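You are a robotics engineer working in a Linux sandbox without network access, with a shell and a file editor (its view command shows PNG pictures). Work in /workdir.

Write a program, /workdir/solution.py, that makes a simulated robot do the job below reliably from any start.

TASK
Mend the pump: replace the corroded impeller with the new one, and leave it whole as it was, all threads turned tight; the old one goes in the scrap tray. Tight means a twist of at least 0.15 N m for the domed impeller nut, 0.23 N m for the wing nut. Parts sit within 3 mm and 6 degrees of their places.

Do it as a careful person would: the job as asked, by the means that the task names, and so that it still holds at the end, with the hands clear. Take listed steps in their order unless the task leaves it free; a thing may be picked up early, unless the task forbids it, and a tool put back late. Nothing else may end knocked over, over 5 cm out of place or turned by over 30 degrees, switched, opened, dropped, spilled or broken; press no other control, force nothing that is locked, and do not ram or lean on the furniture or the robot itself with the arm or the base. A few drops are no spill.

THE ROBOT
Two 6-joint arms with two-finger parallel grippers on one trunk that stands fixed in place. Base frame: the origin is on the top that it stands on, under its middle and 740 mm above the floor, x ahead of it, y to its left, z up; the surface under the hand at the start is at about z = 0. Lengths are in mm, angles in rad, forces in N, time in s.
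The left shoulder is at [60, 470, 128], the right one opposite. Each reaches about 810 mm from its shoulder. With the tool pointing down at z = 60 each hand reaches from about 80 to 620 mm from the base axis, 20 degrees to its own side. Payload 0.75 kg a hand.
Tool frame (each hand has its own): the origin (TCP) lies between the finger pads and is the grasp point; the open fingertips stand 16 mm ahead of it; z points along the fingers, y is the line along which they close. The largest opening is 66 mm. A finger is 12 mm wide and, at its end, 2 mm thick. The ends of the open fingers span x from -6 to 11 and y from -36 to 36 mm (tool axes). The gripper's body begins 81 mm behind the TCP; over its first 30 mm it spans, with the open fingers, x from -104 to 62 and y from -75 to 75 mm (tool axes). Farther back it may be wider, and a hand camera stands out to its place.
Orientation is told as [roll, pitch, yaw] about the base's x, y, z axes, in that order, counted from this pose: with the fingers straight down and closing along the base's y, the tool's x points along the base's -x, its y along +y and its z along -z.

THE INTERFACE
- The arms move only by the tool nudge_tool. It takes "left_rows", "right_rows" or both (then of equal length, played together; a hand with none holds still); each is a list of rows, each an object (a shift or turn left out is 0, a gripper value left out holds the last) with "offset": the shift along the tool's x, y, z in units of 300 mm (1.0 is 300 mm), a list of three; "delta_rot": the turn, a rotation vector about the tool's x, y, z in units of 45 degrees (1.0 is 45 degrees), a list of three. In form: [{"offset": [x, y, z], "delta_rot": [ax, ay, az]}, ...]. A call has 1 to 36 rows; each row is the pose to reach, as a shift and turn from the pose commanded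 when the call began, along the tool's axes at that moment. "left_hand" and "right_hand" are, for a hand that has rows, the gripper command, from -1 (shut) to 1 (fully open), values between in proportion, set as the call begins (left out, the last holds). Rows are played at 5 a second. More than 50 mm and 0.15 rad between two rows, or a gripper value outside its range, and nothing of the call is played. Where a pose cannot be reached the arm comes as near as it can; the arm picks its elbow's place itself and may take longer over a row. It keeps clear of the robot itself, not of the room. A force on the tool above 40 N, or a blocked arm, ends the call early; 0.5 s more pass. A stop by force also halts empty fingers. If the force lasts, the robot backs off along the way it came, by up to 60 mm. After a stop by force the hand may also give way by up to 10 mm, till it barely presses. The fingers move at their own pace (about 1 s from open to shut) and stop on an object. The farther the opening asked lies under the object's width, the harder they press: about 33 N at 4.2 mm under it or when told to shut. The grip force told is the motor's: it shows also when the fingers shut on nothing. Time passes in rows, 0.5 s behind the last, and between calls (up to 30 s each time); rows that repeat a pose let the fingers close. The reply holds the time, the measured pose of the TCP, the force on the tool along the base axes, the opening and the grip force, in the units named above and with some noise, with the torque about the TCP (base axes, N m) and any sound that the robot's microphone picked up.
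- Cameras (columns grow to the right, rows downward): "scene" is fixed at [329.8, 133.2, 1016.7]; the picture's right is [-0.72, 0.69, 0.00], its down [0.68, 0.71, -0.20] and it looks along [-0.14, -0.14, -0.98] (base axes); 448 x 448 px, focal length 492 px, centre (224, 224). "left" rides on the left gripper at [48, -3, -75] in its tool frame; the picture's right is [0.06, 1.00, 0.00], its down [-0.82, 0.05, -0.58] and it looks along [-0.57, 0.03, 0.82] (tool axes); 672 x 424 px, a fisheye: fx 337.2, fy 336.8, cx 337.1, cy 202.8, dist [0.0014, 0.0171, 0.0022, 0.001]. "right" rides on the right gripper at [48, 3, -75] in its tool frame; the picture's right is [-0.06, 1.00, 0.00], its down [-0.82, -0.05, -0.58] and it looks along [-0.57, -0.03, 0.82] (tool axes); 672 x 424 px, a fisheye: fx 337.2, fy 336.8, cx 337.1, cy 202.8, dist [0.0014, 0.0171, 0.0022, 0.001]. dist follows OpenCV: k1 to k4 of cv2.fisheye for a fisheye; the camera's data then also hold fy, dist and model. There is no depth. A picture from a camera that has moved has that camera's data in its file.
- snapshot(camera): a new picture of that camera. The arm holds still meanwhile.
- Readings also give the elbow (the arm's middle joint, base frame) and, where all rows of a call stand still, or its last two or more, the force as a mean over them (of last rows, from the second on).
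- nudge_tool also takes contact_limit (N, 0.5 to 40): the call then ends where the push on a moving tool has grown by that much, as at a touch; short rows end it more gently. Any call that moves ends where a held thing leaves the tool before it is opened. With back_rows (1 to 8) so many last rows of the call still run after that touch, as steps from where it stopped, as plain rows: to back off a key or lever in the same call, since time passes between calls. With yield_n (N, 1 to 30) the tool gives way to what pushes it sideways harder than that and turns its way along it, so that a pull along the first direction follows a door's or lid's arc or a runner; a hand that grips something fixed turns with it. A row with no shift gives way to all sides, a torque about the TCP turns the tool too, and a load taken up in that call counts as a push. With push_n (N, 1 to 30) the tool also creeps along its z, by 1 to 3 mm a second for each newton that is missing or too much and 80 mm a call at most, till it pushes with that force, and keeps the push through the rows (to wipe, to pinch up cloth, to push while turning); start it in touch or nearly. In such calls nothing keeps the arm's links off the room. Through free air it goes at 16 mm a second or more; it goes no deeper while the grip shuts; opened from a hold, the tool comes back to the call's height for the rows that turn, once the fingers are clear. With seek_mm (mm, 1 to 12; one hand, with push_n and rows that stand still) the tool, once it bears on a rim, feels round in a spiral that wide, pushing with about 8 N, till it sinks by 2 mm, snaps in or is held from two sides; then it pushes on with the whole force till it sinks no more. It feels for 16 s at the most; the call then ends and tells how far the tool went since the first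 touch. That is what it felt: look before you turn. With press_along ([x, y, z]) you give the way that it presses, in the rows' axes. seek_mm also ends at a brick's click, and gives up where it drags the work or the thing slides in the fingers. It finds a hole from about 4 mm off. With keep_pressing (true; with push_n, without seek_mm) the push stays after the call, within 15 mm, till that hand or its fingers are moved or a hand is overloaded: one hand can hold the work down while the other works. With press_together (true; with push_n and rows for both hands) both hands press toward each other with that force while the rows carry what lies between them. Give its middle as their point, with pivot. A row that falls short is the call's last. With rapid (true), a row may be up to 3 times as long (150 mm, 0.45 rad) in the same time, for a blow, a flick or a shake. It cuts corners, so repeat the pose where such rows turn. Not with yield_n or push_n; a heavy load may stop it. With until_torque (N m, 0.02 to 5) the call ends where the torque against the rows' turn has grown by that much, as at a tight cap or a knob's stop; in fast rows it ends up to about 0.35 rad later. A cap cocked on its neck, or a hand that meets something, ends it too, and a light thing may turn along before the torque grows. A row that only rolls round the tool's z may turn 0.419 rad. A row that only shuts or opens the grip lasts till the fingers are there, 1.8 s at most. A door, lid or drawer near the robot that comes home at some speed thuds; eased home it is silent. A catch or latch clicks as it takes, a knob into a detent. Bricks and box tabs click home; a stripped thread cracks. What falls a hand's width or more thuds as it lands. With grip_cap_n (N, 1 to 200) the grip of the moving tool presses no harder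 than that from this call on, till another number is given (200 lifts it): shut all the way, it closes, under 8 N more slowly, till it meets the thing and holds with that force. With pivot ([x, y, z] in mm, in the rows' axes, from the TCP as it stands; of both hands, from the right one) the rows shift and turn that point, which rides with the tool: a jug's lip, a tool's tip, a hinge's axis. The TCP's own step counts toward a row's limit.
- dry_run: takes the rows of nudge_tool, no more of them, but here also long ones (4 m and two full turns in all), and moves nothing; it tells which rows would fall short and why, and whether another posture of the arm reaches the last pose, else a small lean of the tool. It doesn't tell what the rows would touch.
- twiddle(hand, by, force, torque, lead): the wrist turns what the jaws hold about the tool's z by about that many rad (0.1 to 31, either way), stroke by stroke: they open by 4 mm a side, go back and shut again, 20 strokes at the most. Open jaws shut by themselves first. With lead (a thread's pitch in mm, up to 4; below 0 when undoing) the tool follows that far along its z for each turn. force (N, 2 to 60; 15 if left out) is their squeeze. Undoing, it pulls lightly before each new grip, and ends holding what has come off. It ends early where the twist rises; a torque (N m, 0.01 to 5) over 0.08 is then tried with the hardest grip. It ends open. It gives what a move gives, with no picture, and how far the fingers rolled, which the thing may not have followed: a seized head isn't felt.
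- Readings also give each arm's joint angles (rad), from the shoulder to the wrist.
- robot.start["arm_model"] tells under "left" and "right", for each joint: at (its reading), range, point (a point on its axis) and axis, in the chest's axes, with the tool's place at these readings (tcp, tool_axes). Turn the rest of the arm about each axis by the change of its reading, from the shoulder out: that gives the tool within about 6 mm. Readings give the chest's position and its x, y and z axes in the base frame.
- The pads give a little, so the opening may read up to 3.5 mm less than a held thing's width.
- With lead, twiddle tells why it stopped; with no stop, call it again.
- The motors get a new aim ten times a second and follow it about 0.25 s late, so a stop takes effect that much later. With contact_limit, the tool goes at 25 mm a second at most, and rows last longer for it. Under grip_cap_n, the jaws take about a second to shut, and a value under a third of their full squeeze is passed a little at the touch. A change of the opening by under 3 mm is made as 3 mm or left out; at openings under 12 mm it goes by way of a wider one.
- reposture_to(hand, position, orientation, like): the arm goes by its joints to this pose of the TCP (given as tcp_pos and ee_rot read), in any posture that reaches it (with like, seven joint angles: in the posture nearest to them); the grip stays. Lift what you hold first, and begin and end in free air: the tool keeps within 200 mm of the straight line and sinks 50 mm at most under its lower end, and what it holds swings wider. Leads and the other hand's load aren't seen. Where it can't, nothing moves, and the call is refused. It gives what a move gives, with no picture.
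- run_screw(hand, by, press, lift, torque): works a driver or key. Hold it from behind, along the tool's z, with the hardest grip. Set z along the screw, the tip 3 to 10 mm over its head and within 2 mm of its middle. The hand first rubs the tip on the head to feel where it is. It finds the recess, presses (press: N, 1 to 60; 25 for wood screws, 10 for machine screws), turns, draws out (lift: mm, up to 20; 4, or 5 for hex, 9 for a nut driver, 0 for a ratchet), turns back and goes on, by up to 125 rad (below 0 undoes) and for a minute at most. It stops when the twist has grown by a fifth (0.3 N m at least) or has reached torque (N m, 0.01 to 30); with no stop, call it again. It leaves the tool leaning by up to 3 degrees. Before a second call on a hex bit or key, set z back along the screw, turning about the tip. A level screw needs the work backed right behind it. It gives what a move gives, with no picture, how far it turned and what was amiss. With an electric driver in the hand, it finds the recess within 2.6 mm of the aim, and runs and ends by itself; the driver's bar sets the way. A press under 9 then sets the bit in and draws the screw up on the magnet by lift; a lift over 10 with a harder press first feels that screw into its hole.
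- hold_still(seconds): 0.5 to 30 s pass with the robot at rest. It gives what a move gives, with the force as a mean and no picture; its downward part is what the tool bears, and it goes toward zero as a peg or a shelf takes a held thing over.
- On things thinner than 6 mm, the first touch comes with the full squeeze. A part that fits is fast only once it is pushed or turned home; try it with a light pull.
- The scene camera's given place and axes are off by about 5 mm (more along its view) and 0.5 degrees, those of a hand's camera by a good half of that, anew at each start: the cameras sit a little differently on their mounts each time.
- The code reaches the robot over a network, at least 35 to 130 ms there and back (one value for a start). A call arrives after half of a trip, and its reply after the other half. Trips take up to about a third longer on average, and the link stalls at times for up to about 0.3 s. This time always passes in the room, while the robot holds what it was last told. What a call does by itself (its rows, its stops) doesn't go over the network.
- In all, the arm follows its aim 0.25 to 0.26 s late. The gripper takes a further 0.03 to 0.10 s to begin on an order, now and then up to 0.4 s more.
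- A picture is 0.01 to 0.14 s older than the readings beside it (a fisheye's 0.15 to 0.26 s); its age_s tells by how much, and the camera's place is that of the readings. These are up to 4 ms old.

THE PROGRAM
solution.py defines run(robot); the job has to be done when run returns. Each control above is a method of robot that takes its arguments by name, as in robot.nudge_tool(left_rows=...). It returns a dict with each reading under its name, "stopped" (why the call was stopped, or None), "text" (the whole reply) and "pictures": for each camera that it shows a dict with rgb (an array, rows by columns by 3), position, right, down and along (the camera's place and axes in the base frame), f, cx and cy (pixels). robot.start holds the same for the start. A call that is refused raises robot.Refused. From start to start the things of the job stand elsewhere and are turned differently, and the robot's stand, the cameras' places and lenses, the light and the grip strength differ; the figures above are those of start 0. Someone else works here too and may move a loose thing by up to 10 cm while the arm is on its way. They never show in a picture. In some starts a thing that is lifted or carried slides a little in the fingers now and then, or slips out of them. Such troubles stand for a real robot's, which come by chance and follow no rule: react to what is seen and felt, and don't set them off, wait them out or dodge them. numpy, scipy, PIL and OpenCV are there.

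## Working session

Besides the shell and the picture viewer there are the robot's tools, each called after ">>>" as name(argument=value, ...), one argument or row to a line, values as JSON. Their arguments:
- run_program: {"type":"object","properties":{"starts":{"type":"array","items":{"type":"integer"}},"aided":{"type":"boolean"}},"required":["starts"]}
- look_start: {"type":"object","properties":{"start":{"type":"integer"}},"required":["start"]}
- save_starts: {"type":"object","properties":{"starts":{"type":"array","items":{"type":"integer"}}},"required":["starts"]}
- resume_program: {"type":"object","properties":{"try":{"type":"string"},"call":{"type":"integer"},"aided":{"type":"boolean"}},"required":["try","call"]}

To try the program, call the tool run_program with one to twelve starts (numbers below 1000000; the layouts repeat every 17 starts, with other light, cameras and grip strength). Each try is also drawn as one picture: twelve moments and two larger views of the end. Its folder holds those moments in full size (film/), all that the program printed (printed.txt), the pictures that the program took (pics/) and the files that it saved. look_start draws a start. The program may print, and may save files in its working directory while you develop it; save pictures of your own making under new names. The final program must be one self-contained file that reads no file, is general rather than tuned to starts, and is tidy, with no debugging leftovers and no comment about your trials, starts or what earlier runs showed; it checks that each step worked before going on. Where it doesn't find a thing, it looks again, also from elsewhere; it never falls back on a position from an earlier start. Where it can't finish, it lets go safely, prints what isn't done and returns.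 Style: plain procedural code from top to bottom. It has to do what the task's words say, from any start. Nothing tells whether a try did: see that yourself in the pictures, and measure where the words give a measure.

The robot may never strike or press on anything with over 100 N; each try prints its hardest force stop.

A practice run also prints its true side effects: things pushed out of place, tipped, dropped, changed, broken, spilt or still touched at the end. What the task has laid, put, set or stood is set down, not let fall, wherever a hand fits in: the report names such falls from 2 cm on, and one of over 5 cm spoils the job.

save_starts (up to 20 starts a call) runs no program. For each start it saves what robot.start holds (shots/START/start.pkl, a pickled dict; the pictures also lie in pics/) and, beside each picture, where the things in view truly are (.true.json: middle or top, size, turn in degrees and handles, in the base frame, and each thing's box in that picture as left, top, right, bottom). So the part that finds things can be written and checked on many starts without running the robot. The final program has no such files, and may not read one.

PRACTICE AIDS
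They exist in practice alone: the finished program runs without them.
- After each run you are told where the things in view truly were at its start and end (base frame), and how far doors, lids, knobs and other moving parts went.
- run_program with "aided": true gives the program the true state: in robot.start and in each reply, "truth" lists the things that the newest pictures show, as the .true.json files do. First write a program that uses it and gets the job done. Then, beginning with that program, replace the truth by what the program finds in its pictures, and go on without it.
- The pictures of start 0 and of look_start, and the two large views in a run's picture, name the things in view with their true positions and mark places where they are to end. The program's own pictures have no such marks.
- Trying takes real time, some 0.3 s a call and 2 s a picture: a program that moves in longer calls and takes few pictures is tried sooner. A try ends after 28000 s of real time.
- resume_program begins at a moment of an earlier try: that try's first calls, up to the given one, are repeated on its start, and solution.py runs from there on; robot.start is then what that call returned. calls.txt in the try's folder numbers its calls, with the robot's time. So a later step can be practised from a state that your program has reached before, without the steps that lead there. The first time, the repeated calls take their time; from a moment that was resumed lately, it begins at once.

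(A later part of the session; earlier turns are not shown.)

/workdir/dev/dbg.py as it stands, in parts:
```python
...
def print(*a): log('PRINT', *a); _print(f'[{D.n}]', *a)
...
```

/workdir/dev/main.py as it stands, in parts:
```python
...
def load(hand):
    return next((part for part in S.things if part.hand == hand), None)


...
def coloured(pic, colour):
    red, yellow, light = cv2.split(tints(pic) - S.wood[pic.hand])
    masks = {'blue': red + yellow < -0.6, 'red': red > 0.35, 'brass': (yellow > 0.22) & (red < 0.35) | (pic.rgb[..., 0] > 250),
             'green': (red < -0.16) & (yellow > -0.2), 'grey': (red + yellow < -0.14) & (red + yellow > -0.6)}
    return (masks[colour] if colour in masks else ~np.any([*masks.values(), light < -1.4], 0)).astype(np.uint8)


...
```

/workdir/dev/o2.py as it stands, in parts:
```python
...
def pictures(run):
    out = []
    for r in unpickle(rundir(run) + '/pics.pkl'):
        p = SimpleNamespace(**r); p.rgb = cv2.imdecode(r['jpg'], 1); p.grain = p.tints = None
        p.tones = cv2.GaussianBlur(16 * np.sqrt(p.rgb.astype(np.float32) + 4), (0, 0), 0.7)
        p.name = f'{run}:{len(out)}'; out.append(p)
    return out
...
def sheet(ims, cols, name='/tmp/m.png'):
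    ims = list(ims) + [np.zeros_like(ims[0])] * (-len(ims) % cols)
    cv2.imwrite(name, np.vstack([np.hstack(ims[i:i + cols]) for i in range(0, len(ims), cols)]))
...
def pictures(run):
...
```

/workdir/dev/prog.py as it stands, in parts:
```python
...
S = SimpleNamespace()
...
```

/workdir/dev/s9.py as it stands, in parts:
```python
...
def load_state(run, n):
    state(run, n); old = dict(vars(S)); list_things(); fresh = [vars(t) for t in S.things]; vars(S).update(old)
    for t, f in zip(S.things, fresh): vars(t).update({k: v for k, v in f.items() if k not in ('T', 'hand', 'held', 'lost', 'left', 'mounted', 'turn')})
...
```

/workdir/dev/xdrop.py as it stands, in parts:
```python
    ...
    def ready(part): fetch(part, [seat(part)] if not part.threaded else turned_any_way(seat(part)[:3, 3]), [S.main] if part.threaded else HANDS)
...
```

```bash
cd /workdir/dev; sed -n 761,1010p main.py; cat dbg.py xdrop.py x21.py lg.sh build.sh
```

```text
def sweep(part, wings=None):
    """The lower yaw of a half turn over a nut that the wrist can make, as near along its wings as may be."""
    hand, points = S.main, obstacles(pump=False)
    ways = [(yaw, 0) for yaw in np.arange(24) * PI / 12] if wings is None else [
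        (wings + k * PI + off, off) for k in (0, 1) for off in np.arange(-4, 5) * 0.06]
    options = []
    for low, off in ways:
        wound = abs(wrap(S.arms[hand].q[5] - spin(hand) * (low + PI / 2 - heading(tool(hand)))))
        room = min(clearance(downward(apply(seat(part), [0, 0, 19]), low + a), part.opening, points) for a in np.linspace(0, PI, 7))
        options.append((100 * (wound + PI / 2 > 2.95) + 0.01 * (30 - room) ** 2 + 3 * abs(off) + 0.3 * wound, low))
    return min(options)[1]


def regrip(part, low, angle, ahead=0.0):
    """Open, roll to this angle of the sweep, centre the hand on the nut if it has strayed, and shut."""
    hand = S.main
    roll(hand, wrap(heading(tool(hand)) - low - PI / 2) + PI / 2 - angle, wait=3, opening=part.opening)
    goal = nut_pose(part, low + angle, ahead)
    if norm(apply(tool(hand), [0, 0, PAD]) - apply(goal, [0, 0, PAD])) > 1.5:
        trim(hand, goal, 1.0)
    shut_on(hand, part.width, 8)


def lag(part, low):
    """How far a wing nut's wings have strayed from the ends of the sweep."""
    return 0.0 if part is S.dome else np.clip(wrap(heading(where(part)) - low, PI), -0.1, 0.1)


def stroke(part, angle, step=0.39, **options):
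    """Turn the gripped nut along its thread; gives the twist felt at the end."""
    before = heading(tool(S.main))
    reply = roll(S.main, angle, PITCH, step, **options)
    if reply[S.main + '_width'] < 10:
        raise Mishap('the fingers slid off the nut')
    part.left -= angle
    part.turn += heading(tool(S.main)) - before
    return reply[S.main + '_torque'][2] * np.sign(angle)


def comes_away(hand):
    """Pull lightly: whether the gripped nut follows."""
    start = tool(hand)
    move(hand, raised(start, 3), 3, free=False)
    if tool(hand)[2, 3] > start[2, 3] + 1.6:
        return True
    relax(hand)
    return False


def unscrew(part):
    """Take a nut off its thread; it ends in the hand."""
    hand, winged = S.main, part is not S.dome
    travel(hand, raised(nut_pose(part, bearing(hand, seat(part)[:3, 3]) + 0.6), 45), part.opening)
    pic = look(hand)
    see_pump(pic)
    low = sweep(part, see_wings(pic, part, np.arange(0, PI, 0.18)) if winged else None)
    travel(hand, raised(nut_pose(part, low), 28))
    if not see_pump(look(hand)):
        raise Mishap('the pump cannot be made out')
    move(hand, nut_pose(part, low), 7)
    trim(hand, nut_pose(part, low), 1.0)
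    if winged:
        shut_on(hand, part.width)
        stroke(part, -1.2, 0.12)
        angle = wrap(see_wings(look(hand), part, np.arange(-5, 2) * 0.14) - low - 1, PI) + 1
        regrip(part, low, np.clip(angle, 0, 1.5))
        stroke(part, np.clip(angle, 0, 1.5) - PI)
        part.left -= 1.2 - angle
    else:
        for tries in range(10):
            regrip(part, low, 0, 2.5)
            if stroke(part, -0.5, 0.15, about=2.5) < 0.14 and tries:
                break
            part.left -= 0.3
    while part.left < THREAD + 8 * PI:
        regrip(part, low, 0)
        stroke(part, lag(part, low) - PI)
        if part.left > THREAD - 1 and comes_away(hand):
            move(hand, raised(tool(hand), 10), 3, free=False)
            return take_over(part, hand, tool(hand) @ inv(grasp(part.pinch, 0, heading(tool(hand)) - heading(where(part)))))
    raise Failed(f'the {part.name} does not come off')


def run_down(part, low, step, rise):
    """Turn a nut in, in these steps near its seat, until the twist has risen by so much; gives the twist of the free thread."""
    idle, angle = [], 0.0
    while part.left > -3 * PI:
        if angle < 0.05:
            regrip(part, low, PI)
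            angle = PI + lag(part, low)
        turn = min(angle, max(part.left - 0.5, step))
        twist_felt = stroke(part, turn, until_torque=0.35) if turn > step else stroke(part, turn, step)
        angle -= turn
        if len(idle) > 2 and twist_felt > np.median(idle) + rise:
            if part.left > 2 * PI:
                raise Mishap('it binds before its seat')
            return np.median(idle)
        if turn > step:
            idle.append(twist_felt)
    raise Mishap('it does not come to bear')


def tighten_dome(part, low, idle):
    """The round nut slips in the fingers, so it gets their full twist in short strokes, each from a new grip."""
    firm = 0
    for tries in range(10):
        regrip(part, low, 1.0, 2.5)
        firm += stroke(part, 0.5, 0.15, about=2.5) > idle + 0.18
        if firm >= 3 and tries >= 3:
            break
    if not firm:
        print('The domed nut slips in the fingers and may not be tight enough.')


# ---------------------------------------------------------------- the job

def lay_aside(part):
    if part.lost:
        hunt(part)
    if part.mounted or part.hand or not in_the_open(part, part.T):
        fetch(part, parking(part, [S.main])[0], [S.main])
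        put_aside(part, [S.main])


def scrap(part):
    if S.tray.lost:
        hunt(S.tray)
    T = fetch(part, [T for rest in part.rests for T in turned_any_way([*S.tray.T[:2, 3], 4], rest)])
    if shows(hover(part, T, 110), 'red', bulk((*T[:2, 3], 45, 4)))[0] < 0.8:
        S.tray.lost = True
        raise Mishap('the tray is not where it was')
    set_down(part, T)


def push_on(part):
    """Slide the impeller over its key, or the casing over its studs, down to the seat."""
    fetch(part, [seat(part)])
    hand = part.hand
    for x, y, turn in ((0, 0, 0), (0, 0, 0), (0.7, 0, 0.06), (-0.7, 0, -0.06), (0, 0.7, -0.12), (0, -0.7, 0.12)):
        offset = upright([x, y, 0], turn if part is S.new else 0.1 * turn)
        goal = lambda z: at_height(seat(part), z) @ offset @ inv(part.held)
        line_up(part, goal, STUD_TOP + 4)
        if part is S.new:
            move(hand, goal(129), 4)
            trim(hand, goal(129), 2.5, part.held[:3, 3])
        press(hand, 7)
        look(hand)
        if where(part)[2, 3] < part.seat[2] + 2.5:
            break
        move(hand, at_height(tool(hand), goal(STUD_TOP + 10)[2, 3]), 4, free=False)
    else:
        put_aside(part, {hand, S.main})
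        part.lost = True
        raise Mishap('it does not go down to its seat')
    release(part)
    if not back_on_pump(look(hand), part):
        part.lost = True
        raise Mishap('it does not sit on its seat')


def screw_on(part):
    """Start a nut on its thread, run it down and tighten it."""
    hand = S.main
    fetch(part, turned_any_way(seat(part)[:3, 3]), [hand])
    low = sweep(part)
    for x, y in ((0, 0), (0, 0), (0.8, 0), (-0.8, 0), (0, 0.8), (0, -0.8)):
        goal = lambda z: downward([*seat(part)[:2, 3], z], low + PI) @ frame([x, y, 0] - part.held[:3, 3])
        line_up(part, goal, STUD_TOP + 3)
        press(hand, 5)
        if where(part)[2, 3] < STUD_TOP - 1.5:
            roll(hand, PI, PITCH, 0.2)
            relax(hand)
            if not comes_away(hand):
                break
        move(hand, raised(tool(hand), 14), 4, free=False)
    else:
        put_aside(part, [hand])
        raise Mishap('it does not catch the thread')
    part.turn = heading(where(part)) - heading(seat(part))
    part.hand, part.mounted, part.left = None, True, THREAD - PI
    if part is S.dome:
        tighten_dome(part, low, run_down(part, low, 0.4, 0.12))
    else:
        run_down(part, low, 0.12, 0.36)
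    part.left = 0.0
    relax(hand, 4, opening=part.opening)
    move(hand, raised(tool(hand), 32), 10)
    if not back_on_pump(look(hand), part):
        raise Mishap('it does not sit on its seat')
    part.left = 0.0


def back_off():
    """After a mishap: open the empty hands and rise clear."""
    for hand in HANDS:
        if tool(hand)[2, 3] < level(load(hand)) - 5:
            if not load(hand):
                relax(hand, 4, opening=max(41, S.now[hand + '_width'] + 12))
            move(hand, raised(tool(hand), min(50, level(load(hand)) - tool(hand)[2, 3])), 6, free=False)


def persist(step, *arguments):
    """Do a step, over again after each mishap."""
    for tries in range(8):
        try:
            if tries:
                back_off()
            return step(*arguments)
        except Mishap as mishap:
            print(f'Mishap: {mishap}.')
    raise Failed('it went wrong too often')


def clear_away():
    """Set down whatever is still held and take both hands out of the way."""
    for hand in HANDS:
        if load(hand):
            put_aside(load(hand), [hand])
    back_off()
    for hand in HANDS:
        travel(hand, home(hand))


def run(robot):
    wake(robot)
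    list_things()
    steps = [('find the pump, the new impeller and the scrap tray', survey)]
    steps += [(f'take the {part.name} off', lay_aside, part) for part in (*S.wings, S.casing, S.dome)]
    steps += [('put the corroded impeller in the scrap tray', scrap, S.old), ('fit the new impeller', push_on, S.new),
              ('screw the domed nut on', screw_on, S.dome), ('put the casing back', push_on, S.casing)]
    steps += [('screw a wing nut on', screw_on, nut) for nut in S.wings] + [('take the hands clear', clear_away)]
    try:
        while steps:
            persist(*steps[0][1:])
            steps.pop(0)
        print('The pump is mended.')
    except (Failed, robot.Refused) as trouble:
        print(f'Stopped: {trouble}. Not done: ' + '; '.join(step[0] for step in steps[:-1]) + '.')
        try:
            persist(clear_away)
        except (Failed, robot.Refused):
            print('The hands could not be taken clear.')


# ---------------------------------------------------------------- debugging (never in the final program)
import pickle, time, traceback
np.set_printoptions(precision=1, suppress=True, linewidth=190)
RESUME = None
D = SimpleNamespace(n=0, truth={}, step=-1, depth=0, pics=0, verbose=0, last=None)
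_print = print
_log = open('log.txt', 'a', buffering=1)
def log(*a): _print(f"{D.n:4d} {S.now['t']:6.1f} " + '  ' * D.depth, *a, file=_log)
def print(*a): log('PRINT', *a); _print(f'[{D.n}]', *a)
def pose_text(T): return f'{T[:3, 3]} yaw {np.degrees(heading(T)):.1f} lean {np.degrees(np.arccos(min(abs(T[2, 2]), 1))):.1f}'
def text_of(a):
    if isinstance(a, SimpleNamespace): return getattr(a, 'name', None) or (f'pic{getattr(a, "n", "")}' if hasattr(a, 'rgb') else 'ns')
    if isinstance(a, np.ndarray): return pose_text(a) if a.shape == (4, 4) else str(a)
    if isinstance(a, (list, tuple, set)): return '[' + ', '.join(map(text_of, a)) + ']' if len(a) < 4 else f'[{len(a)}]'
    if isinstance(a, float): return f'{a:.2f}'
    if isinstance(a, dict): return ''
    return getattr(a, '__name__', None) or str(a)
def show(h):
    r = S.now
    return f"{h[0]} {pose_text(tool(h))} q6 {S.arms[h].q[5]:.2f} F {r[h+'_wrist_force']} T {r[h+'_torque']} w {r[h+'_width']} g {r[h+'_gripper_force']}"
def note_truth(reply):
    for t in reply.get('truth', []):
        if 'centre' not in t: continue
        v = (*t['centre'], t['yaw'], t.get('tilt'))
        known = D.truth.setdefault(t['name'], [])
        if v not in known[-3:]:
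            known.append(v); log('      TRUTH', t['name'], v)
class Counted:
    def __init__(self, robot): self.robot, self.start, self.Refused = robot, robot.start, robot.Refused
    def __getattr__(self, name):
        def f(**a):
            r = getattr(self.robot, name)(**a); D.n += 1
            pickle.dump((D.n, name, a, {k: v for k, v in r.items() if k not in ('pictures', 'text')}), open('replies.pkl', 'ab'))
            note_truth(r)
            more = [l for l in r['text'].split('\n') if not l.startswith(('t:', 'left', 'right', 'chest', 'stops so far'))] if name != 'snapshot' else []
            if r.get('stopped') or more: log('      !!', r.get('stopped'), more)
            return r
        return f
_wake, _list_things, _persist, _snapshot, _search, _run = wake, list_things, persist, snapshot, search, run
def wake(robot):
    if RESUME: robot.start['pictures'] = pickle.load(open('/workdir/dev/startpics.pkl', 'rb'))
    _wake(Counted(robot)); note_truth(robot.start)
def list_things():
    _list_things()
    if RESUME:
        f = open(f'/workdir/runs/{RESUME[0]}/states.pkl', 'rb')
        while True:
            n, step, st = pickle.load(f)
            if n == RESUME[1]: break
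        fresh = [vars(t) for t in S.things]
        st.setdefault('dice', S.dice); vars(S).update(st); D.n, D.skip = n, RESUME[2] if len(RESUME) > 2 else step
        for t, f in zip(S.things, fresh):
            vars(t).update({k: v for k, v in f.items() if k not in ('T', 'hand', 'held', 'lost', 'left', 'mounted', 'turn') or k not in vars(t)})
def persist(step, *a):
    D.step += 1
    if RESUME and D.step < D.skip: return
    if RESUME and D.step == D.skip and 'prepare' in globals(): prepare()
    if D.step >= globals().get('LAST', 99): raise SystemExit
    pickle.dump((D.n, D.step, {k: v for k, v in vars(S).items() if k not in ('robot', 'now')}), open('states.pkl', 'ab'))
    log(f'======== step {D.step}', step.__name__, *map(text_of, a), f'cpu {time.process_time():.0f}')
    return _persist(step, *a)
def snapshot(camera):
    pic = _snapshot(camera); pic.n = D.n
    pickle.dump({k: v for k, v in vars(pic).items() if k not in ('tones', 'grain', 'rgb', 'tints')} | dict(x=S.x.copy(), t=S.now['t']), open('pics.pkl', 'ab'))
    return pic
def search(pic, guesses, thing, reach, spread, tries=4):
    fit = _search(pic, guesses, thing, reach, spread, tries); D.last = fit
    name = next((k for k, v in globals().items() if v is thing), 'pump')
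    log(f'  fit {name} pic{getattr(pic, "n", "")} score {fit.score:.2f} n {fit.count} {pose_text(pic.pose @ fit.T)} off {untwist(inv(guesses[0]) @ fit.T, thing.middle) * [1, 1, 1, 57, 57, 57] if len(guesses) == 1 else ""}')
    if fit.count: pickle.dump((getattr(pic, 'n', 0), name, fit.T, fit.edges, fit.score), open('fits.pkl', 'ab'))
    return fit
def traced(name, enter=True, after=None):
    inner = globals()[name]
    def outer(*a, **k):
        if enter: log('>', name, *map(text_of, a)); D.depth += 1
        try: r = inner(*a, **k)
        finally: D.depth -= enter
        if after: log('<' if enter else '-', name, *([] if enter else map(text_of, a)), '=>', text_of(r), after(*a))
        return r
    outer.__name__ = name
    globals()[name] = outer
for _n in ('hunt', 'inspect', 'take', 'set_down', 'put_aside', 'unscrew', 'run_down', 'tighten_dome', 'back_off', 'release', 'hover'): traced(_n)
for _n in ('plan', 'free_spot', 'best_target', 'sweep', 'back_on_pump', 'see_loose', 'find', 'keyed_side'): traced(_n, False, lambda *a: '')
for _n in ('travel', 'press', 'comes_away'): traced(_n, False, lambda h, *a: '| ' + show(h))
traced('trim', False, lambda h, goal, w, p=(0, 0, 15): f'| miss {gap(tool(h) @ frame(p), goal @ frame(p)) * [1, 1, 1, 57, 57, 57]}')
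traced('shut_on', False, lambda h, *a: show(h))
traced('stroke', False, lambda p, *a: f'left {p.left / PI:.2f}pi ' + show(S.main))
traced('line_up', True, lambda p, *a: pose_text(inv(seat(p)) @ where(p)))
def run(robot):
    try: _run(robot)
    except SystemExit: pass
    except Exception:
        log(traceback.format_exc()); _print(traceback.format_exc()[-600:])
    pickle.dump((D.n, 99, {k: v for k, v in vars(S).items() if k not in ('robot', 'now')}), open('states.pkl', 'ab'))
    _print(f"end t {S.now['t']} calls {D.n} cpu {time.process_time():.0f}")
def drop_test(parts, seed, near=(0.0, 0.75)):
    rng = np.random.default_rng(seed)
    def ready(part): fetch(part, [seat(part)] if not part.threaded else turned_any_way(seat(part)[:3, 3]), [S.main] if part.threaded else HANDS)
    for k, part in enumerate(parts):
        log(f'======== drop {k} {part.name}')
        pickle.dump((D.n, 50 + k, {k: v for k, v in vars(S).items() if k not in ('robot', 'now')}), open('states.pkl', 'ab'))
        try:
            _persist(ready, part)
            hand = part.hand; s = rng.uniform(*near)
            home_spot = free_spot(part, [S.main])
            p = (1 - s) * home_spot + s * seat(part)[:3, 3]; p[2] = level(part) if s > 0.3 else rng.uniform(90, level(part))
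            try: travel(hand, frame(p, tool(hand)[:3, :3]))
            except Mishap as m: print('slip on the way', m)
            if part.hand:
                part.T, part.hand, part.lost = where(part), None, True
                nudge(hand, [as_row(inv(tool(hand)) @ frame(rng.normal(0, 6, 3) * [1, 1, 0]) @ tool(hand) @ frame(R=rot([0, rng.normal(0, .06), 0])))] + [{}] * 2, 66)
            log('DROPPED at', part.T[:3, 3]); t0 = S.now['t']
            _persist(ready, part)
            print(f'drop {k} {part.name}: recovered in {S.now["t"] - t0:.0f} s', [v for n, v in D.truth.items() if part.name.split()[0] in n][0][-1])
            _persist(put_aside, part, [S.main])
        except Failed as f:
            print(f'drop {k} {part.name}: FAILED {f}')
            pickle.dump((D.n, 80 + k, {k: v for k, v in vars(S).items() if k not in ('robot', 'now')}), open('states.pkl', 'ab'))
            try: _persist(clear_away)
            except Failed: raise SystemExit
    raise SystemExit
def drop_test(parts, seed, near=(0.0, 0.75)):
    rng = np.random.default_rng(seed)
    def ready(part): fetch(part, [seat(part)] if not part.threaded else turned_any_way(seat(part)[:3, 3]), [S.main] if part.threaded else HANDS)
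    for k, part in enumerate(parts):
        log(f'======== drop {k} {part.name}')
        pickle.dump((D.n, 50 + k, {k: v for k, v in vars(S).items() if k not in ('robot', 'now')}), open('states.pkl', 'ab'))
        try:
            _persist(ready, part)
            hand = part.hand; s = rng.uniform(*near)
            home_spot = free_spot(part, [S.main])
            p = (1 - s) * home_spot + s * seat(part)[:3, 3]; p[2] = level(part) if s > 0.3 else rng.uniform(90, level(part))
            try: travel(hand, frame(p, tool(hand)[:3, :3]))
            except Mishap as m: print('slip on the way', m)
            if part.hand:
                part.T, part.hand, part.lost = where(part), None, True
                nudge(hand, [as_row(inv(tool(hand)) @ frame(rng.normal(0, 6, 3) * [1, 1, 0]) @ tool(hand) @ frame(R=rot([0, rng.normal(0, .06), 0])))] + [{}] * 2, 66)
            log('DROPPED at', part.T[:3, 3]); t0 = S.now['t']
            _persist(ready, part)
            print(f'drop {k} {part.name}: recovered in {S.now["t"] - t0:.0f} s', [v for n, v in D.truth.items() if part.name.split()[0] in n][0][-1])
            _persist(put_aside, part, [S.main])
        except Failed as f:
            print(f'drop {k} {part.name}: FAILED {f}')
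            pickle.dump((D.n, 80 + k, {k: v for k, v in vars(S).items() if k not in ('robot', 'now')}), open('states.pkl', 'ab'))
            try: _persist(clear_away)
            except Failed: raise SystemExit
    raise SystemExit
RESUME = ('026_start0', 291, 5)
def prepare(): drop_test([S.wings[0], S.dome, S.wings[1]] * 3, 1, (0.1, 0.5))
#!/bin/sh
# lg.sh run from to [grep -v pattern]
awk -v a=$2 -v b=$3 '$1>=a && $1<=b' /workdir/runs/$1/log.txt | sed -E "s/\{'stopped.*\} \|/|/; s/  +/ /g" | grep -v "stops so far\|TRUTH \(pump\|twenty\|scrap\)\|free_spot\|${4:-zzzz}" | cut -c1-${W:-170}
#!/bin/sh
# build.sh [dbg [experiment]]
cd /workdir
cat dev/core.py dev/main.py > dev/prog.py
if [ -n "$1" ]; then cat dev/prog.py dev/dbg.py $2 > solution.py; else cp dev/prog.py solution.py; fi
```

```bash
cd /workdir/dev; W=230 ./lg.sh 029_start0 425 475 "fit "
```

```text
 425 827.8 TRUTH domed impeller nut (178.0, -273.0, 14.0, 150.0, 91)
 426 829.7 TRUTH domed impeller nut (179.0, -272.0, 10.0, 150.0, 91)
 427 831.2 TRUTH domed impeller nut (179.0, -272.0, 10.0, 150.0, 90)
 427 832.7 - press right 4.50 => None | r [ 176.7 -268.6 23.3] yaw 60.3 lean 10.3 q6 -0.04 F [-1.9, -1.6, 18.4] T [-0.15, 0.13, -0.01] w 18.9 g 33.6
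 427 832.7 > release domed nut
 431 837.1 - see_loose pic431 domed nut => True 
 431 837.1 - plan domed nut [12] [right] => None 
 431 837.1 - plan domed nut [12] [right] => None 
 431 837.1 - plan domed nut [12] [left] => None 
 431 837.1 - plan domed nut [[ 170. -280. 10.1] yaw 149.9 lean 90.0, [ 170. -280. 10.1] yaw 127.0 lean 90.0, [ 170. -280. 10.1] yaw 172.8 lean 90.0] [right] => [right, ns] 
 431 837.1 > take domed nut right ns
 432 839.2 - travel right [ 180.6 -261.6 73.7] yaw 59.9 lean 8.9 35 => | r [ 179.6 -261. 74.1] yaw 60.2 lean 9.1 q6 -0.04 F [-0.8, -0.3, -2.4] T [0.03, -0.02, -0.01] w 34.8 g 0.2
 433 839.2 - see_loose pic433 domed nut => True 
 434 841.2 - travel right [ 178.6 -266.1 38.6] yaw 59.8 lean 8.9 35 => | r [ 178.9 -265.2 37.2] yaw 59.8 lean 8.9 q6 -0.04 F [-0.5, -0.3, 0.1] T [-0.01, 0.04, 0.0] w 34.8 g 0.0
 435 841.2 - see_loose pic435 domed nut => False 
 435 841.2 PRINT Mishap: the domed nut is not where it was.
 435 841.2 > back_off
 437 845.9 > hunt domed nut
 438 852.2 - travel right [ 168.5 -241.4 225. ] yaw -75.2 lean 0.0 66 => | r [ 167.6 -243.3 226. ] yaw -75.2 lean 0.1 q6 2.40 F [-0.3, 0.8, -0.8] T [0.0, 0.0, 0.0] w 65.8 g 0.0
 439 852.2 - find domed nut [pic439] [] => True 
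 439 852.2 > inspect domed nut
 440 861.0 - travel right [-107.7 -394.8 64.3] yaw 90.0 lean 28.6 35 => | r [-108.6 -394.2 109. ] yaw 90.0 lean 28.4 q6 0.66 F [0.3, 0.4, 1.4] T [-0.03, -0.02, -0.04] w 34.8 g 0.1
 441 861.0 - see_loose pic441 domed nut => True 
 441 861.0 - plan domed nut [12] [right] => None 
 441 861.0 - plan domed nut [12] [right] => None 
 441 861.0 - plan domed nut [12] [left] => None 
 441 861.0 - plan domed nut [[ 170. -280. 10.1] yaw 149.9 lean 90.0, [ 170. -280. 10.1] yaw 127.0 lean 90.0, [ 170. -280. 10.1] yaw 172.8 lean 90.0] [right] => [right, ns] 
 441 861.0 > take domed nut right ns
 442 866.5 - travel right [ -85. -406. 85.7] yaw 90.0 lean 8.9 35 => | r [ -87.6 -405.3 109.7] yaw 92.0 lean 9.2 q6 0.88 F [-1.3, 0.6, 0.1] T [0.0, -0.02, -0.05] w 34.8 g 0.1
 443 866.5 - see_loose pic443 domed nut => False 
 443 866.5 PRINT Mishap: the domed nut is not where it was.
 443 866.5 > back_off
 445 871.1 > hunt domed nut
 446 874.8 - travel right [-111.9 -434.6 225. ] yaw 26.4 lean 0.0 66 => | r [-144.9 -432.5 225. ] yaw 29.3 lean 0.4 q6 2.40 F [0.7, -0.3, -1.4] T [-0.02, 0.01, 0.03] w 65.8 g 0.0
 447 874.8 - find domed nut [pic447] [] => True 
 447 874.8 > inspect domed nut
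 448 880.2 - travel right [ 178.6 -265.3 64.1] yaw 60.0 lean 0.0 35 => | r [ 155.6 -300.5 77.6] yaw 59.5 lean 1.7 q6 -0.07 F [-0.2, 0.0, 0.7] T [0.02, -0.02, 0.01] w 34.8 g 0.0
 449 880.2 - see_loose pic449 domed nut => False 
 450 884.7 - travel right [ -71.7 -448.2 225. ] yaw 116.4 lean 0.0 66 => | r [-128. -437.4 224. ] yaw 116.4 lean 1.7 q6 0.93 F [1.6, 0.7, -2.4] T [0.01, -0.01, 0.0] w 65.8 g 0.1
 451 884.7 - find domed nut [pic451] [[ 178.6 -265.3 6.1]] => True 
 451 884.7 > inspect domed nut
 452 893.2 - travel right [ 177.6 -264.4 62.9] yaw -30.0 lean 0.0 35 => | r [ 154.2 -303. 81.4] yaw -31.2 lean 1.9 q6 1.52 F [0.1, 0.2, 1.4] T [-0.02, 0.01, 0.02] w 34.8 g 0.1
 453 893.2 - see_loose pic453 domed nut => False 
 455 904.0 - travel right [ -58.2 -407.9 225. ] yaw -153.6 lean 0.0 66 => | r [-107.8 -380.6 222.6] yaw -152.9 lean 1.9 q6 -0.97 F [1.4, -0.1, -0.5] T [0.01, -0.06, -0.03] w 65.8 g 0.1
 456 904.0 - find domed nut [pic456] [[ 178.6 -265.3 6.1], [ 177.6 -264.4 4.9]] => False 
 457 908.7 - travel right [ -98.4 -394.4 225. ] yaw -63.6 lean 0.0 66 => | r [-100.6 -394.5 227.3] yaw -63.7 lean 0.6 q6 -2.51 F [-1.0, 1.6, 0.6] T [0.05, 0.05, -0.01] w 65.8 g 0.0
 458 908.7 - find domed nut [pic458] [[ 178.6 -265.3 6.1], [ 177.6 -264.4 4.9]] => True 
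 458 908.7 > inspect domed nut
 460 919.7 - travel right [-107.4 -352.1 67.6] yaw 90.0 lean 0.0 35 => | r [ -75.7 -371.2 81.8] yaw 88.2 lean 0.3 q6 0.94 F [-0.4, 1.6, -0.5] T [-0.01, -0.03, 0.02] w 34.8 g 0.0
 461 919.7 - see_loose pic461 domed nut => False 
 462 927.1 - travel right [ 149.9 -235. 320. ] yaw -66.0 lean 0.0 66 => | r [ 173.8 -180.9 295.1] yaw -64.2 lean 1.7 q6 2.27 F [-0.6, -2.1, -1.5] T [0.0, -0.01, 0.0] w 65.8 g 0.1
 463 927.1 - find domed nut [pic463] [[ 178.6 -265.3 6.1], [ 177.6 -264.4 4.9], [-107.4 -352.1 9.6]] => True 
 463 927.1 > inspect domed nut
 465 938.0 - travel right [ 201.1 -151.8 61. ] yaw 120.0 lean 28.6 35 => | r [ 183.7 -207. 71.6] yaw 115.0 lean 22.7 q6 -1.47 F [0.0, 0.6, 1.3] T [-0.04, 0.0, 0.04] w 34.8 g 0.0
 466 938.0 - see_loose pic466 domed nut => True 
 466 938.0 - plan domed nut [12] [right] => None 
 466 938.0 - plan domed nut [12] [right] => None 
 466 938.0 - plan domed nut [12] [left] => None 
 466 938.0 - plan domed nut [[ 170. -280. 10.1] yaw 149.9 lean 90.0, [ 170. -280. 10.1] yaw 127.0 lean 90.0, [ 170. -280. 10.1] yaw 172.8 lean 90.0] [right] => None 
 466 938.0 - plan domed nut [6] [left] => None 
 466 938.0 - plan domed nut [24] [right] => None 
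 466 938.0 - plan domed nut [24] [left] => None 
 466 938.0 PRINT drop 1 domed nut: FAILED no hand can get at the domed nut
 466 938.0 > back_off
 469 945.4 - travel left [310.1 399.5 320. ] yaw -0.0 lean 0.0 => | l [311.6 397.5 317.1] yaw -0.0 lean 0.4 q6 0.26 F [-1.0, -0.6, -1.0] T [-0.03, -0.04, -0.07] w 35.2 g 0.1
 470 951.0 - travel right [ 309.9 -399.5 320. ] yaw -0.0 lean 0.0 => | r [ 360.3 -355.3 303.4] yaw 12.2 lean 10.6 q6 0.05 F [-1.5, -0.1, -1.6] T [0.03, -0.03, 0.03] w 46.8 g 0.0
 470 951.0 ======== drop 2 wing nut
 470 951.0 - plan wing nut [12] [right] => [right, ns] 
 470 951.0 > take wing nut right ns
 471 955.9 - travel right [ 239.1 -329.6 68.7] yaw 89.6 lean 0.0 42 => | r [ 198.4 -356. 83.4] yaw 93.3 lean 1.0 q6 -0.97 F [1.2, 0.9, 1.1] T [-0.01, 0.01, -0.01] w 41.9 g 0.0
 472 955.9 - see_loose pic472 wing nut => True 
 473 955.9 TRUTH wing nut (170.0, -368.0, 11.0, -91.0, 0)
 473 958.3 - travel right [ 238.4 -330.2 34.1] yaw 88.3 lean 0.0 42 => | r [ 224.2 -340.4 32.7] yaw 87.6 lean 0.4 q6 -0.91 F [-0.1, -0.2, 1.3] T [0.0, 0.02, 0.05] w 41.9 g 0.1
 474 958.3 - see_loose pic474 wing nut => False 
 474 958.3 PRINT Mishap: the wing nut is not where it was.
 474 958.3 > back_off
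```

```bash
cd /workdir/dev; python - <<'E'
import pickle
f=open('/workdir/runs/029_start0/replies.pkl','rb')
while True:
    try: n,name,a,r=pickle.load(f)
    except EOFError: break
    if n in (440,442,444,446,448):
        print(n,name,{k:(v if 'rows' not in k else len(v)) for k,v in a.items()})
        print({k:v for k,v in r.items() if k not in ('truth',)})
E
grep -n "!!" /workdir/runs/029_start0/log.txt | cut -c1-260 | head -20; sed -n 438,446p /workdir/runs/029_start0/calls.txt | cut -c1-300; cat s9.py o2.py
```

```text
440 nudge_tool {'right_rows': 34, 'right_hand': 0.06060606060606055}
{'stopped': None, 't': 861.0, 'left_tcp_pos': [315.4, 399.3, 327.9], 'left_ee_rot': [-0.028, -0.075, -0.035], 'left_wrist_force': [-0.9, 0.5, -0.5], 'left_torque': [-0.03, -0.02, 0.02], 'left_width': 35.2, 'left_gripper_force': 0.0, 'left_joint angles': [0.262, -0.312, 0.0, 1.56, 0.01, 1.813, 0.229], 'left_elbow': [26.2, 478.8, 432.0], 'right_tcp_pos': [-111.7, -391.7, 107.6], 'right_ee_rot': [0.001, 0.48, 1.597], 'right_wrist_force': [0.3, 0.4, 1.4], 'right_torque': [-0.03, -0.02, -0.04], 'right_width': 34.8, 'right_gripper_force': 0.1, 'right_joint angles': [2.365, -0.253, 0.0, 2.342, 0.332, 1.419, 0.656], 'right_elbow': [71.8, -481.9, 432.8], 'right hand out of reach, approached as far as the arm can': "row 31 (row 31: the arm would meet the robot's body; short by 20.0 mm and 0.0 rad)", "right joints allow a turn about the tool's z of": [2.269, -3.665], 'chest position': [-0.1, 0.0, 127.9], 'chest axes': [[1.0, 0.0, 0.0], [0.0, 1.0, 0.0], [0.0, 0.0, 1.0]]}
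442 nudge_tool {'right_rows': 8, 'right_hand': 0.06060606060606055}
{'stopped': None, 't': 866.5, 'left_tcp_pos': [315.4, 399.3, 327.9], 'left_ee_rot': [-0.028, -0.075, -0.035], 'left_wrist_force': [0.8, 0.2, -0.1], 'left_torque': [-0.03, 0.02, 0.01], 'left_width': 35.2, 'left_gripper_force': 0.1, 'left_joint angles': [0.262, -0.312, 0.0, 1.56, 0.01, 1.813, 0.229], 'left_elbow': [26.2, 478.8, 432.0], 'right_tcp_pos': [-91.5, -403.2, 109.5], 'right_ee_rot': [0.024, 0.148, 1.642], 'right_wrist_force': [-1.3, 0.6, 0.1], 'right_torque': [0.0, -0.02, -0.05], 'right_width': 34.8, 'right_gripper_force': 0.1, 'right_joint angles': [2.566, -0.536, 0.0, 2.48, 0.14, 1.271, 0.878], 'right_elbow': [146.0, -524.9, 415.9], 'right hand out of reach, approached as far as the arm can': "row 6 (row 6: the arm would meet the robot's body; short by 21.0 mm and 0.017 rad)", "right joints allow a turn about the tool's z of": [2.094, -3.84], 'chest position': [-0.1, 0.0, 127.9], 'chest axes': [[1.0, 0.0, 0.0], [0.0, 1.0, 0.0], [0.0, 0.0, 1.0]]}
444 nudge_tool {'right_rows': 4, 'right_hand': 0.418181818181818}
{'stopped': None, 't': 868.2, 'left_tcp_pos': [315.4, 399.3, 327.9], 'left_ee_rot': [-0.028, -0.075, -0.035], 'left_wrist_force': [-0.8, -0.9, -0.8], 'left_mean force': [-0.16, 0.0, -0.09], 'left_torque': [0.02, 0.03, -0.04], 'left_width': 35.2, 'left_gripper_force': 0.0, 'left_joint angles': [0.262, -0.312, 0.0, 1.56, 0.01, 1.813, 0.229], 'left_elbow': [26.2, 478.8, 432.0], 'right_tcp_pos': [-92.8, -402.3, 113.6], 'right_ee_rot': [0.023, 0.147, 1.641], 'right_wrist_force': [1.1, 0.0, -0.7], 'right_mean force': [1.35, -0.41, -1.07], 'right_torque': [0.03, 0.05, -0.01], 'right_width': 46.8, 'right_gripper_force': 0.1, 'right_joint angles': [2.567, -0.536, 0.0, 2.466, 0.136, 1.285, 0.885], 'right_elbow':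 [146.0, -524.9, 415.9], "right joints allow a turn about the tool's z of": [2.094, -3.84], 'chest position': [-0.1, 0.0, 127.9], 'chest axes': [[1.0, 0.0, 0.0], [0.0, 1.0, 0.0], [0.0, 0.0, 1.0]]}
446 nudge_tool {'right_rows': 15, 'right_hand': 1.0}
{'stopped': None, 't': 874.8, 'left_tcp_pos': [315.4, 399.4, 328.0], 'left_ee_rot': [-0.028, -0.077, -0.035], 'left_wrist_force': [-0.1, -0.6, 0.1], 'left_mean force': [-0.25, 0.25, -0.21], 'left_torque': [0.02, -0.01, -0.01], 'left_width': 35.2, 'left_gripper_force': 0.1, 'left_joint angles': [0.262, -0.312, 0.0, 1.56, 0.01, 1.815, 0.229], 'left_elbow': [26.2, 478.8, 432.0], 'right_tcp_pos': [-149.3, -432.3, 225.3], 'right_ee_rot': [0.007, 0.023, 0.548], 'right_wrist_force': [0.7, -0.3, -1.4], 'right_mean force': [0.68, 0.25, -1.1], 'right_torque': [-0.02, 0.01, 0.03], 'right_width': 65.8, 'right_gripper_force': 0.0, 'right_joint angles': [2.953, -0.501, 0.0, 2.054, 0.012, 1.566, 2.403], 'right_elbow': [150.0, -486.8, 420.1], "right joints allow a turn about the tool's z of": [0.524, -5.411], 'chest position': [-0.1, 0.0, 127.9], 'chest axes': [[1.0, 0.0, 0.0], [0.0, 1.0, 0.0], [0.0, 0.0, 1.0]]}
448 nudge_tool {'right_rows': 18, 'right_hand': 0.06060606060606055}
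{'stopped': None, 't': 880.2, 'left_tcp_pos': [315.4, 399.4, 328.0], 'left_ee_rot': [-0.028, -0.077, -0.035], 'left_wrist_force': [-0.5, 0.4, 0.5], 'left_mean force': [0.05, 0.08, 0.13], 'left_torque': [0.02, 0.0, 0.02], 'left_width': 35.2, 'left_gripper_force': 0.2, 'left_joint angles': [0.262, -0.312, 0.0, 1.56, 0.01, 1.815, 0.229], 'left_elbow': [26.2, 478.8, 432.0], 'right_tcp_pos': [157.5, -296.4, 77.8], 'right_ee_rot': [0.03, -0.024, 1.074], 'right_wrist_force': [-0.2, 0.0, 0.7], 'right_mean force': [0.24, 0.04, 0.63], 'right_torque': [0.02, -0.02, 0.01], 'right_width': 34.8, 'right_gripper_force': 0.0, 'right_joint angles': [1.028, -0.412, 0.0, 2.505, 0.035, 1.028, -0.066], 'right_elbow': [26.0, -526.0, 427.1], "right joints allow a turn about the tool's z of": [3.142, -2.967], 'chest position': [-0.1, 0.0, 127.9], 'chest axes': [[1.0, 0.0, 0.0], [0.0, 1.0, 0.0], [0.0, 0.0, 1.0]]}
33: 306  620.5        !! None ['heard: thud']
140: 365  710.8        !! None ['heard: thud']
423: 509 1037.5          !! stopped in row 6 (right hand): the force on the tool passed its limit at 58 N (the readings are from after the stop); the commanded pose is now the measured one ['stopped in row 6 (right hand): the force on the tool passed its limit
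425: 510 1039.5          !! stopped in row 3 (right hand): the force on the tool passed its limit at 47 N (the readings are from after the stop); the commanded pose is now the measured one ['stopped in row 3 (right hand): the force on the tool passed its limit
428: 511 1040.9          !! stopped in row 3 (right hand): the force on the tool passed its limit at 47 N (the readings are from after the stop); the commanded pose is now the measured one ['stopped in row 3 (right hand): the force on the tool passed its limit
429: 512 1042.4          !! stopped in row 3 (right hand): the force on the tool passed its limit at 46 N (the readings are from after the stop); the commanded pose is now the measured one ['stopped in row 3 (right hand): the force on the tool passed its limit
430: 513 1044.0          !! stopped in row 3 (right hand): the force on the tool passed its limit at 47 N (the readings are from after the stop); the commanded pose is now the measured one ['stopped in row 3 (right hand): the force on the tool passed its limit
431: 514 1045.4          !! stopped in row 3 (right hand): the force on the tool passed its limit at 47 N (the readings are from after the stop); the commanded pose is now the measured one ['stopped in row 3 (right hand): the force on the tool passed its limit
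432: 515 1046.9          !! stopped in row 3 (right hand): the force on the tool passed its limit at 59 N (the readings are from after the stop); the commanded pose is now the measured one ['stopped in row 3 (right hand): the force on the tool passed its limit
433: 516 1048.5          !! stopped in row 3 (right hand): the force on the tool passed its limit at 50 N (the readings are from after the stop); the commanded pose is now the measured one ['stopped in row 3 (right hand): the force on the tool passed its limit
434: 517 1050.0          !! stopped in row 3 (right hand): the force on the tool passed its limit at 47 N (the readings are from after the stop); the commanded pose is now the measured one ['stopped in row 3 (right hand): the force on the tool passed its limit
435: 518 1051.6          !! stopped in row 3 (right hand): the force on the tool passed its limit at 56 N (the readings are from after the stop); the commanded pose is now the measured one ['stopped in row 3 (right hand): the force on the tool passed its limit
437: 519 1053.1          !! stopped in row 3 (right hand): the force on the tool passed its limit at 54 N (the readings are from after the stop); the commanded pose is now the measured one ['stopped in row 3 (right hand): the force on the tool passed its limit
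439: 520 1054.6          !! stopped in row 3 (right hand): the force on the tool passed its limit at 52 N (the readings are from after the stop); the commanded pose is now the measured one ['stopped in row 3 (right hand): the force on the tool passed its limit
443: 523 1057.6          !! stopped in row 5 (right hand): the force on the tool passed its limit at 52 N (the readings are from after the stop); the commanded pose is now the measured one ['stopped in row 5 (right hand): the force on the tool passed its limit
446: 525 1061.0          !! stopped in row 5 (right hand): the force on the tool passed its limit at 58 N (the readings are from after the stop); the commanded pose is now the measured one ['stopped in row 5 (right hand): the force on the tool passed its limit
449: 527 1064.5          !! stopped in row 5 (right hand): the force on the tool passed its limit at 55 N (the readings are from after the stop); the commanded pose is now the measured one ['stopped in row 5 (right hand): the force on the tool passed its limit
452: 529 1067.9          !! stopped in row 5 (right hand): the force on the tool passed its limit at 51 N (the readings are from after the stop); the commanded pose is now the measured one ['stopped in row 5 (right hand): the force on the tool passed its limit
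455: 531 1071.3          !! stopped in row 5 (right hand): the force on the tool passed its limit at 56 N (the readings are from after the stop); the commanded pose is now the measured one ['stopped in row 5 (right hand): the force on the tool passed its limit
458: 533 1074.7          !! stopped in row 5 (right hand): the force on the tool passed its limit at 59 N (the readings are from after the stop); the commanded pose is now the measured one ['stopped in row 5 (right hand): the force on the tool passed its limit
438 852.2 s nudge_tool
439 852.4 s snapshot
440 861.0 s nudge_tool
441 861.1 s snapshot
442 866.5 s nudge_tool
443 866.6 s snapshot
444 868.2 s nudge_tool
445 871.1 s nudge_tool
446 874.8 s nudge_tool
from o2 import *
def load_state(run, n):
    state(run, n); old = dict(vars(S)); list_things(); fresh = [vars(t) for t in S.things]; vars(S).update(old)
    for t, f in zip(S.things, fresh): vars(t).update({k: v for k, v in f.items() if k not in ('T', 'hand', 'held', 'lost', 'left', 'mounted', 'turn')})
if __name__ == '__main__':
    pics = pictures('026_start0'); load_state('026_start0', 291); ims = []
    S.old.lost = True; t0 = time.time()
    print(find(S.old, [ready(pics[288])]), middle(S.old), time.time() - t0)
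    ims.append(crop(pics[288], inv(pics[288].pose) @ S.old.T, IMPELLER, 40, 400, (0, 0, 10), 2))
    for _ in range(3):
        t0 = time.time(); T = S.old.T; fit = fit_loose(ready(pics[291]), S.old, lying_at(S.old, middle(S.old), 0.18), 40, 4, True)
        print(fit.score, fit.count, apply(fit.pose, [0, 0, 10]), np.degrees(lean(fit.pose)), time.time() - t0)
        ims.append(crop(pics[291], fit.T, IMPELLER, 40, 400, (0, 0, 10), 2))
    sheet(ims, 4); S.old.T = settled(fit.pose, S.old); S.old.lost = False
    t0 = time.time(); w = plan(S.old, [T for rest in S.old.rests for T in turned_any_way([*S.tray.T[:2, 3], 4], rest)], HANDS)
    print(w and (w[0], S.old.T @ w[1].T), time.time() - t0)
"""Offline helpers on the whole program."""
import sys, pickle, glob, time
sys.path.insert(0, '/workdir/dev')
import prog
from prog import *
np.set_printoptions(precision=2, suppress=True, linewidth=170)
def unpickle(f):
    f, out = open(f, 'rb'), []
    while True:
        try: out.append(pickle.load(f))
        except (EOFError, pickle.UnpicklingError): return out
def rundir(run): return sorted(glob.glob(f'/workdir/runs/{run}'))[0]
def pictures(run):
    out = []
    for r in unpickle(rundir(run) + '/pics.pkl'):
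        p = SimpleNamespace(**r); p.rgb = cv2.imdecode(r['jpg'], 1); p.grain = p.tints = None
        p.tones = cv2.GaussianBlur(16 * np.sqrt(p.rgb.astype(np.float32) + 4), (0, 0), 0.7)
        p.name = f'{run}:{len(out)}'; out.append(p)
    return out
def old_survey(k):
    run = f'023_start{k}' if k < 12 else f'024_start{k}'
    st = unpickle(rundir(run) + '/states.pkl')[-1][1]; vars(S).update(st); S.dice = np.random.default_rng(0)
    for o in (0, 14): S.P[o + 3, o + 3] = S.P[o + 4, o + 4] = 0.05 ** 2; S.P[o + 5, o + 5] = 0.06 ** 2
    truth = {t['name']: t for n, name, a, r in unpickle(rundir(run) + '/replies.pkl') for t in r.get('truth', [])}
    return pictures(run), truth
def crop(pic, T, thing=None, half=22, size=300, mid=(0, 0, 0), gain=1, text=''):
    c = apply(T, mid); uv = project(pic, c)[0]; k = size / (2 * half * pic.f[0] / norm(c))
    A = np.array([[k, 0, size / 2 - k * uv[0]], [0, k, size / 2 - k * uv[1]]])
    im = cv2.warpAffine(np.ascontiguousarray(np.clip(pic.rgb[:, :, ::-1] * float(gain), 0, 255).astype(np.uint8)), A, (size, size), flags=cv2.INTER_CUBIC)
    if thing is not None:
        M = in_view(pic, T, thing)
        if len(M):
            for u, v in project(pic, apply(T, M[:, :3])) @ A[:, :2].T + A[:, 2]: cv2.circle(im, (int(round(u)), int(round(v))), 0, (0, 255, 0), -1)
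    cv2.putText(im, pic.name + ' ' + text, (2, 12), 0, .4, (255, 255, 255)); return im
def sheet(ims, cols, name='/tmp/m.png'):
    ims = list(ims) + [np.zeros_like(ims[0])] * (-len(ims) % cols)
    cv2.imwrite(name, np.vstack([np.hstack(ims[i:i + cols]) for i in range(0, len(ims), cols)]))
def draw_map(marks=(), text=''):
    im = np.full((350, 420, 3), 255, np.uint8); px = lambda p: (int(210 - p[1] * .4), int(230 - p[0] * .4))
    for p in obstacles(): cv2.circle(im, px(p), 1, (int(200 - min(p[2], 200)), 160, int(min(p[2], 255))), -1)
    for p, r in marks: cv2.circle(im, px(p), int(r * .4), (255, 0, 0), 1)
    cv2.putText(im, text, (2, 12), 0, .5, (0, 0, 0)); return im
def pictures(run):
    out = {}
    files = sorted((f for f in glob.glob(rundir(run) + '/pics/*.png') if '/000_' not in f), key=lambda f: int(f.split('/')[-1].split('_')[0]))
    records = unpickle(rundir(run) + '/pics.pkl'); files = files[-len(records):]
    for r in records:
        p = SimpleNamespace(**r); p.grain = p.tints = None
        p.file = None if 'jpg' in r else files[len(out)]
        p.name = f'{run}:{getattr(p, "n", len(out))}'; out[getattr(p, 'n', len(out))] = p
        if 'jpg' in r: p.rgb = cv2.imdecode(r['jpg'], 1); ready(p)
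    return out if p.file else list(out.values())
def ready(p):
    if p.file: p.rgb = np.ascontiguousarray(cv2.imread(p.file)[:, :, ::-1])
    p.tones = cv2.GaussianBlur(16 * np.sqrt(p.rgb.astype(np.float32) + 4), (0, 0), 0.7)
    return p
def state(run, n):
    """The state at the start of the step that holds call n."""
    st = [s for s in unpickle(rundir(run) + '/states.pkl') if s[0] <= n][-1]; vars(S).update(st[2]); return st[:2]
```

```bash
cd /workdir/dev; cat > s10.py <<'E'
from s9 import *
pics = pictures('029_start0'); load_state('029_start0', 360); ims = []
print(sorted(pics))
for n in (367, 439, 447, 463):
    p = ready(pics[n]); im = p.rgb[:, :, ::-1].copy(); m = coloured(p, 'grey'); b = coloured(p, 'bare')
    ov = im.copy(); ov[m > 0] = (255, 0, 255); ov[(b == 0) & (m == 0)] //= 3
    ims += [im, ov]
sheet(ims, 2)
print(S.arms['right'].limits)
E
python s10.py
```

```text
[294, 296, 303, 308, 311, 313, 315, 319, 322, 324, 331, 333, 335, 341, 344, 346, 353, 355, 357, 362, 367, 369, 371, 373, 375, 377, 381, 384, 387, 389, 391, 393, 396, 399, 401, 408, 410, 412, 419, 422, 424, 431, 433, 435, 439, 441, 443, 447, 449, 451, 453, 456, 458, 461, 463, 466, 472, 474, 478, 480, 482, 484, 494, 496, 498, 500, 521]
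[[-3.05  3.05]
 [-1.82  1.22]
 [ 0.03  3.11]
 [-3.05  3.05]
 [-1.83  2.2 ]
 [-3.05  3.05]]
```

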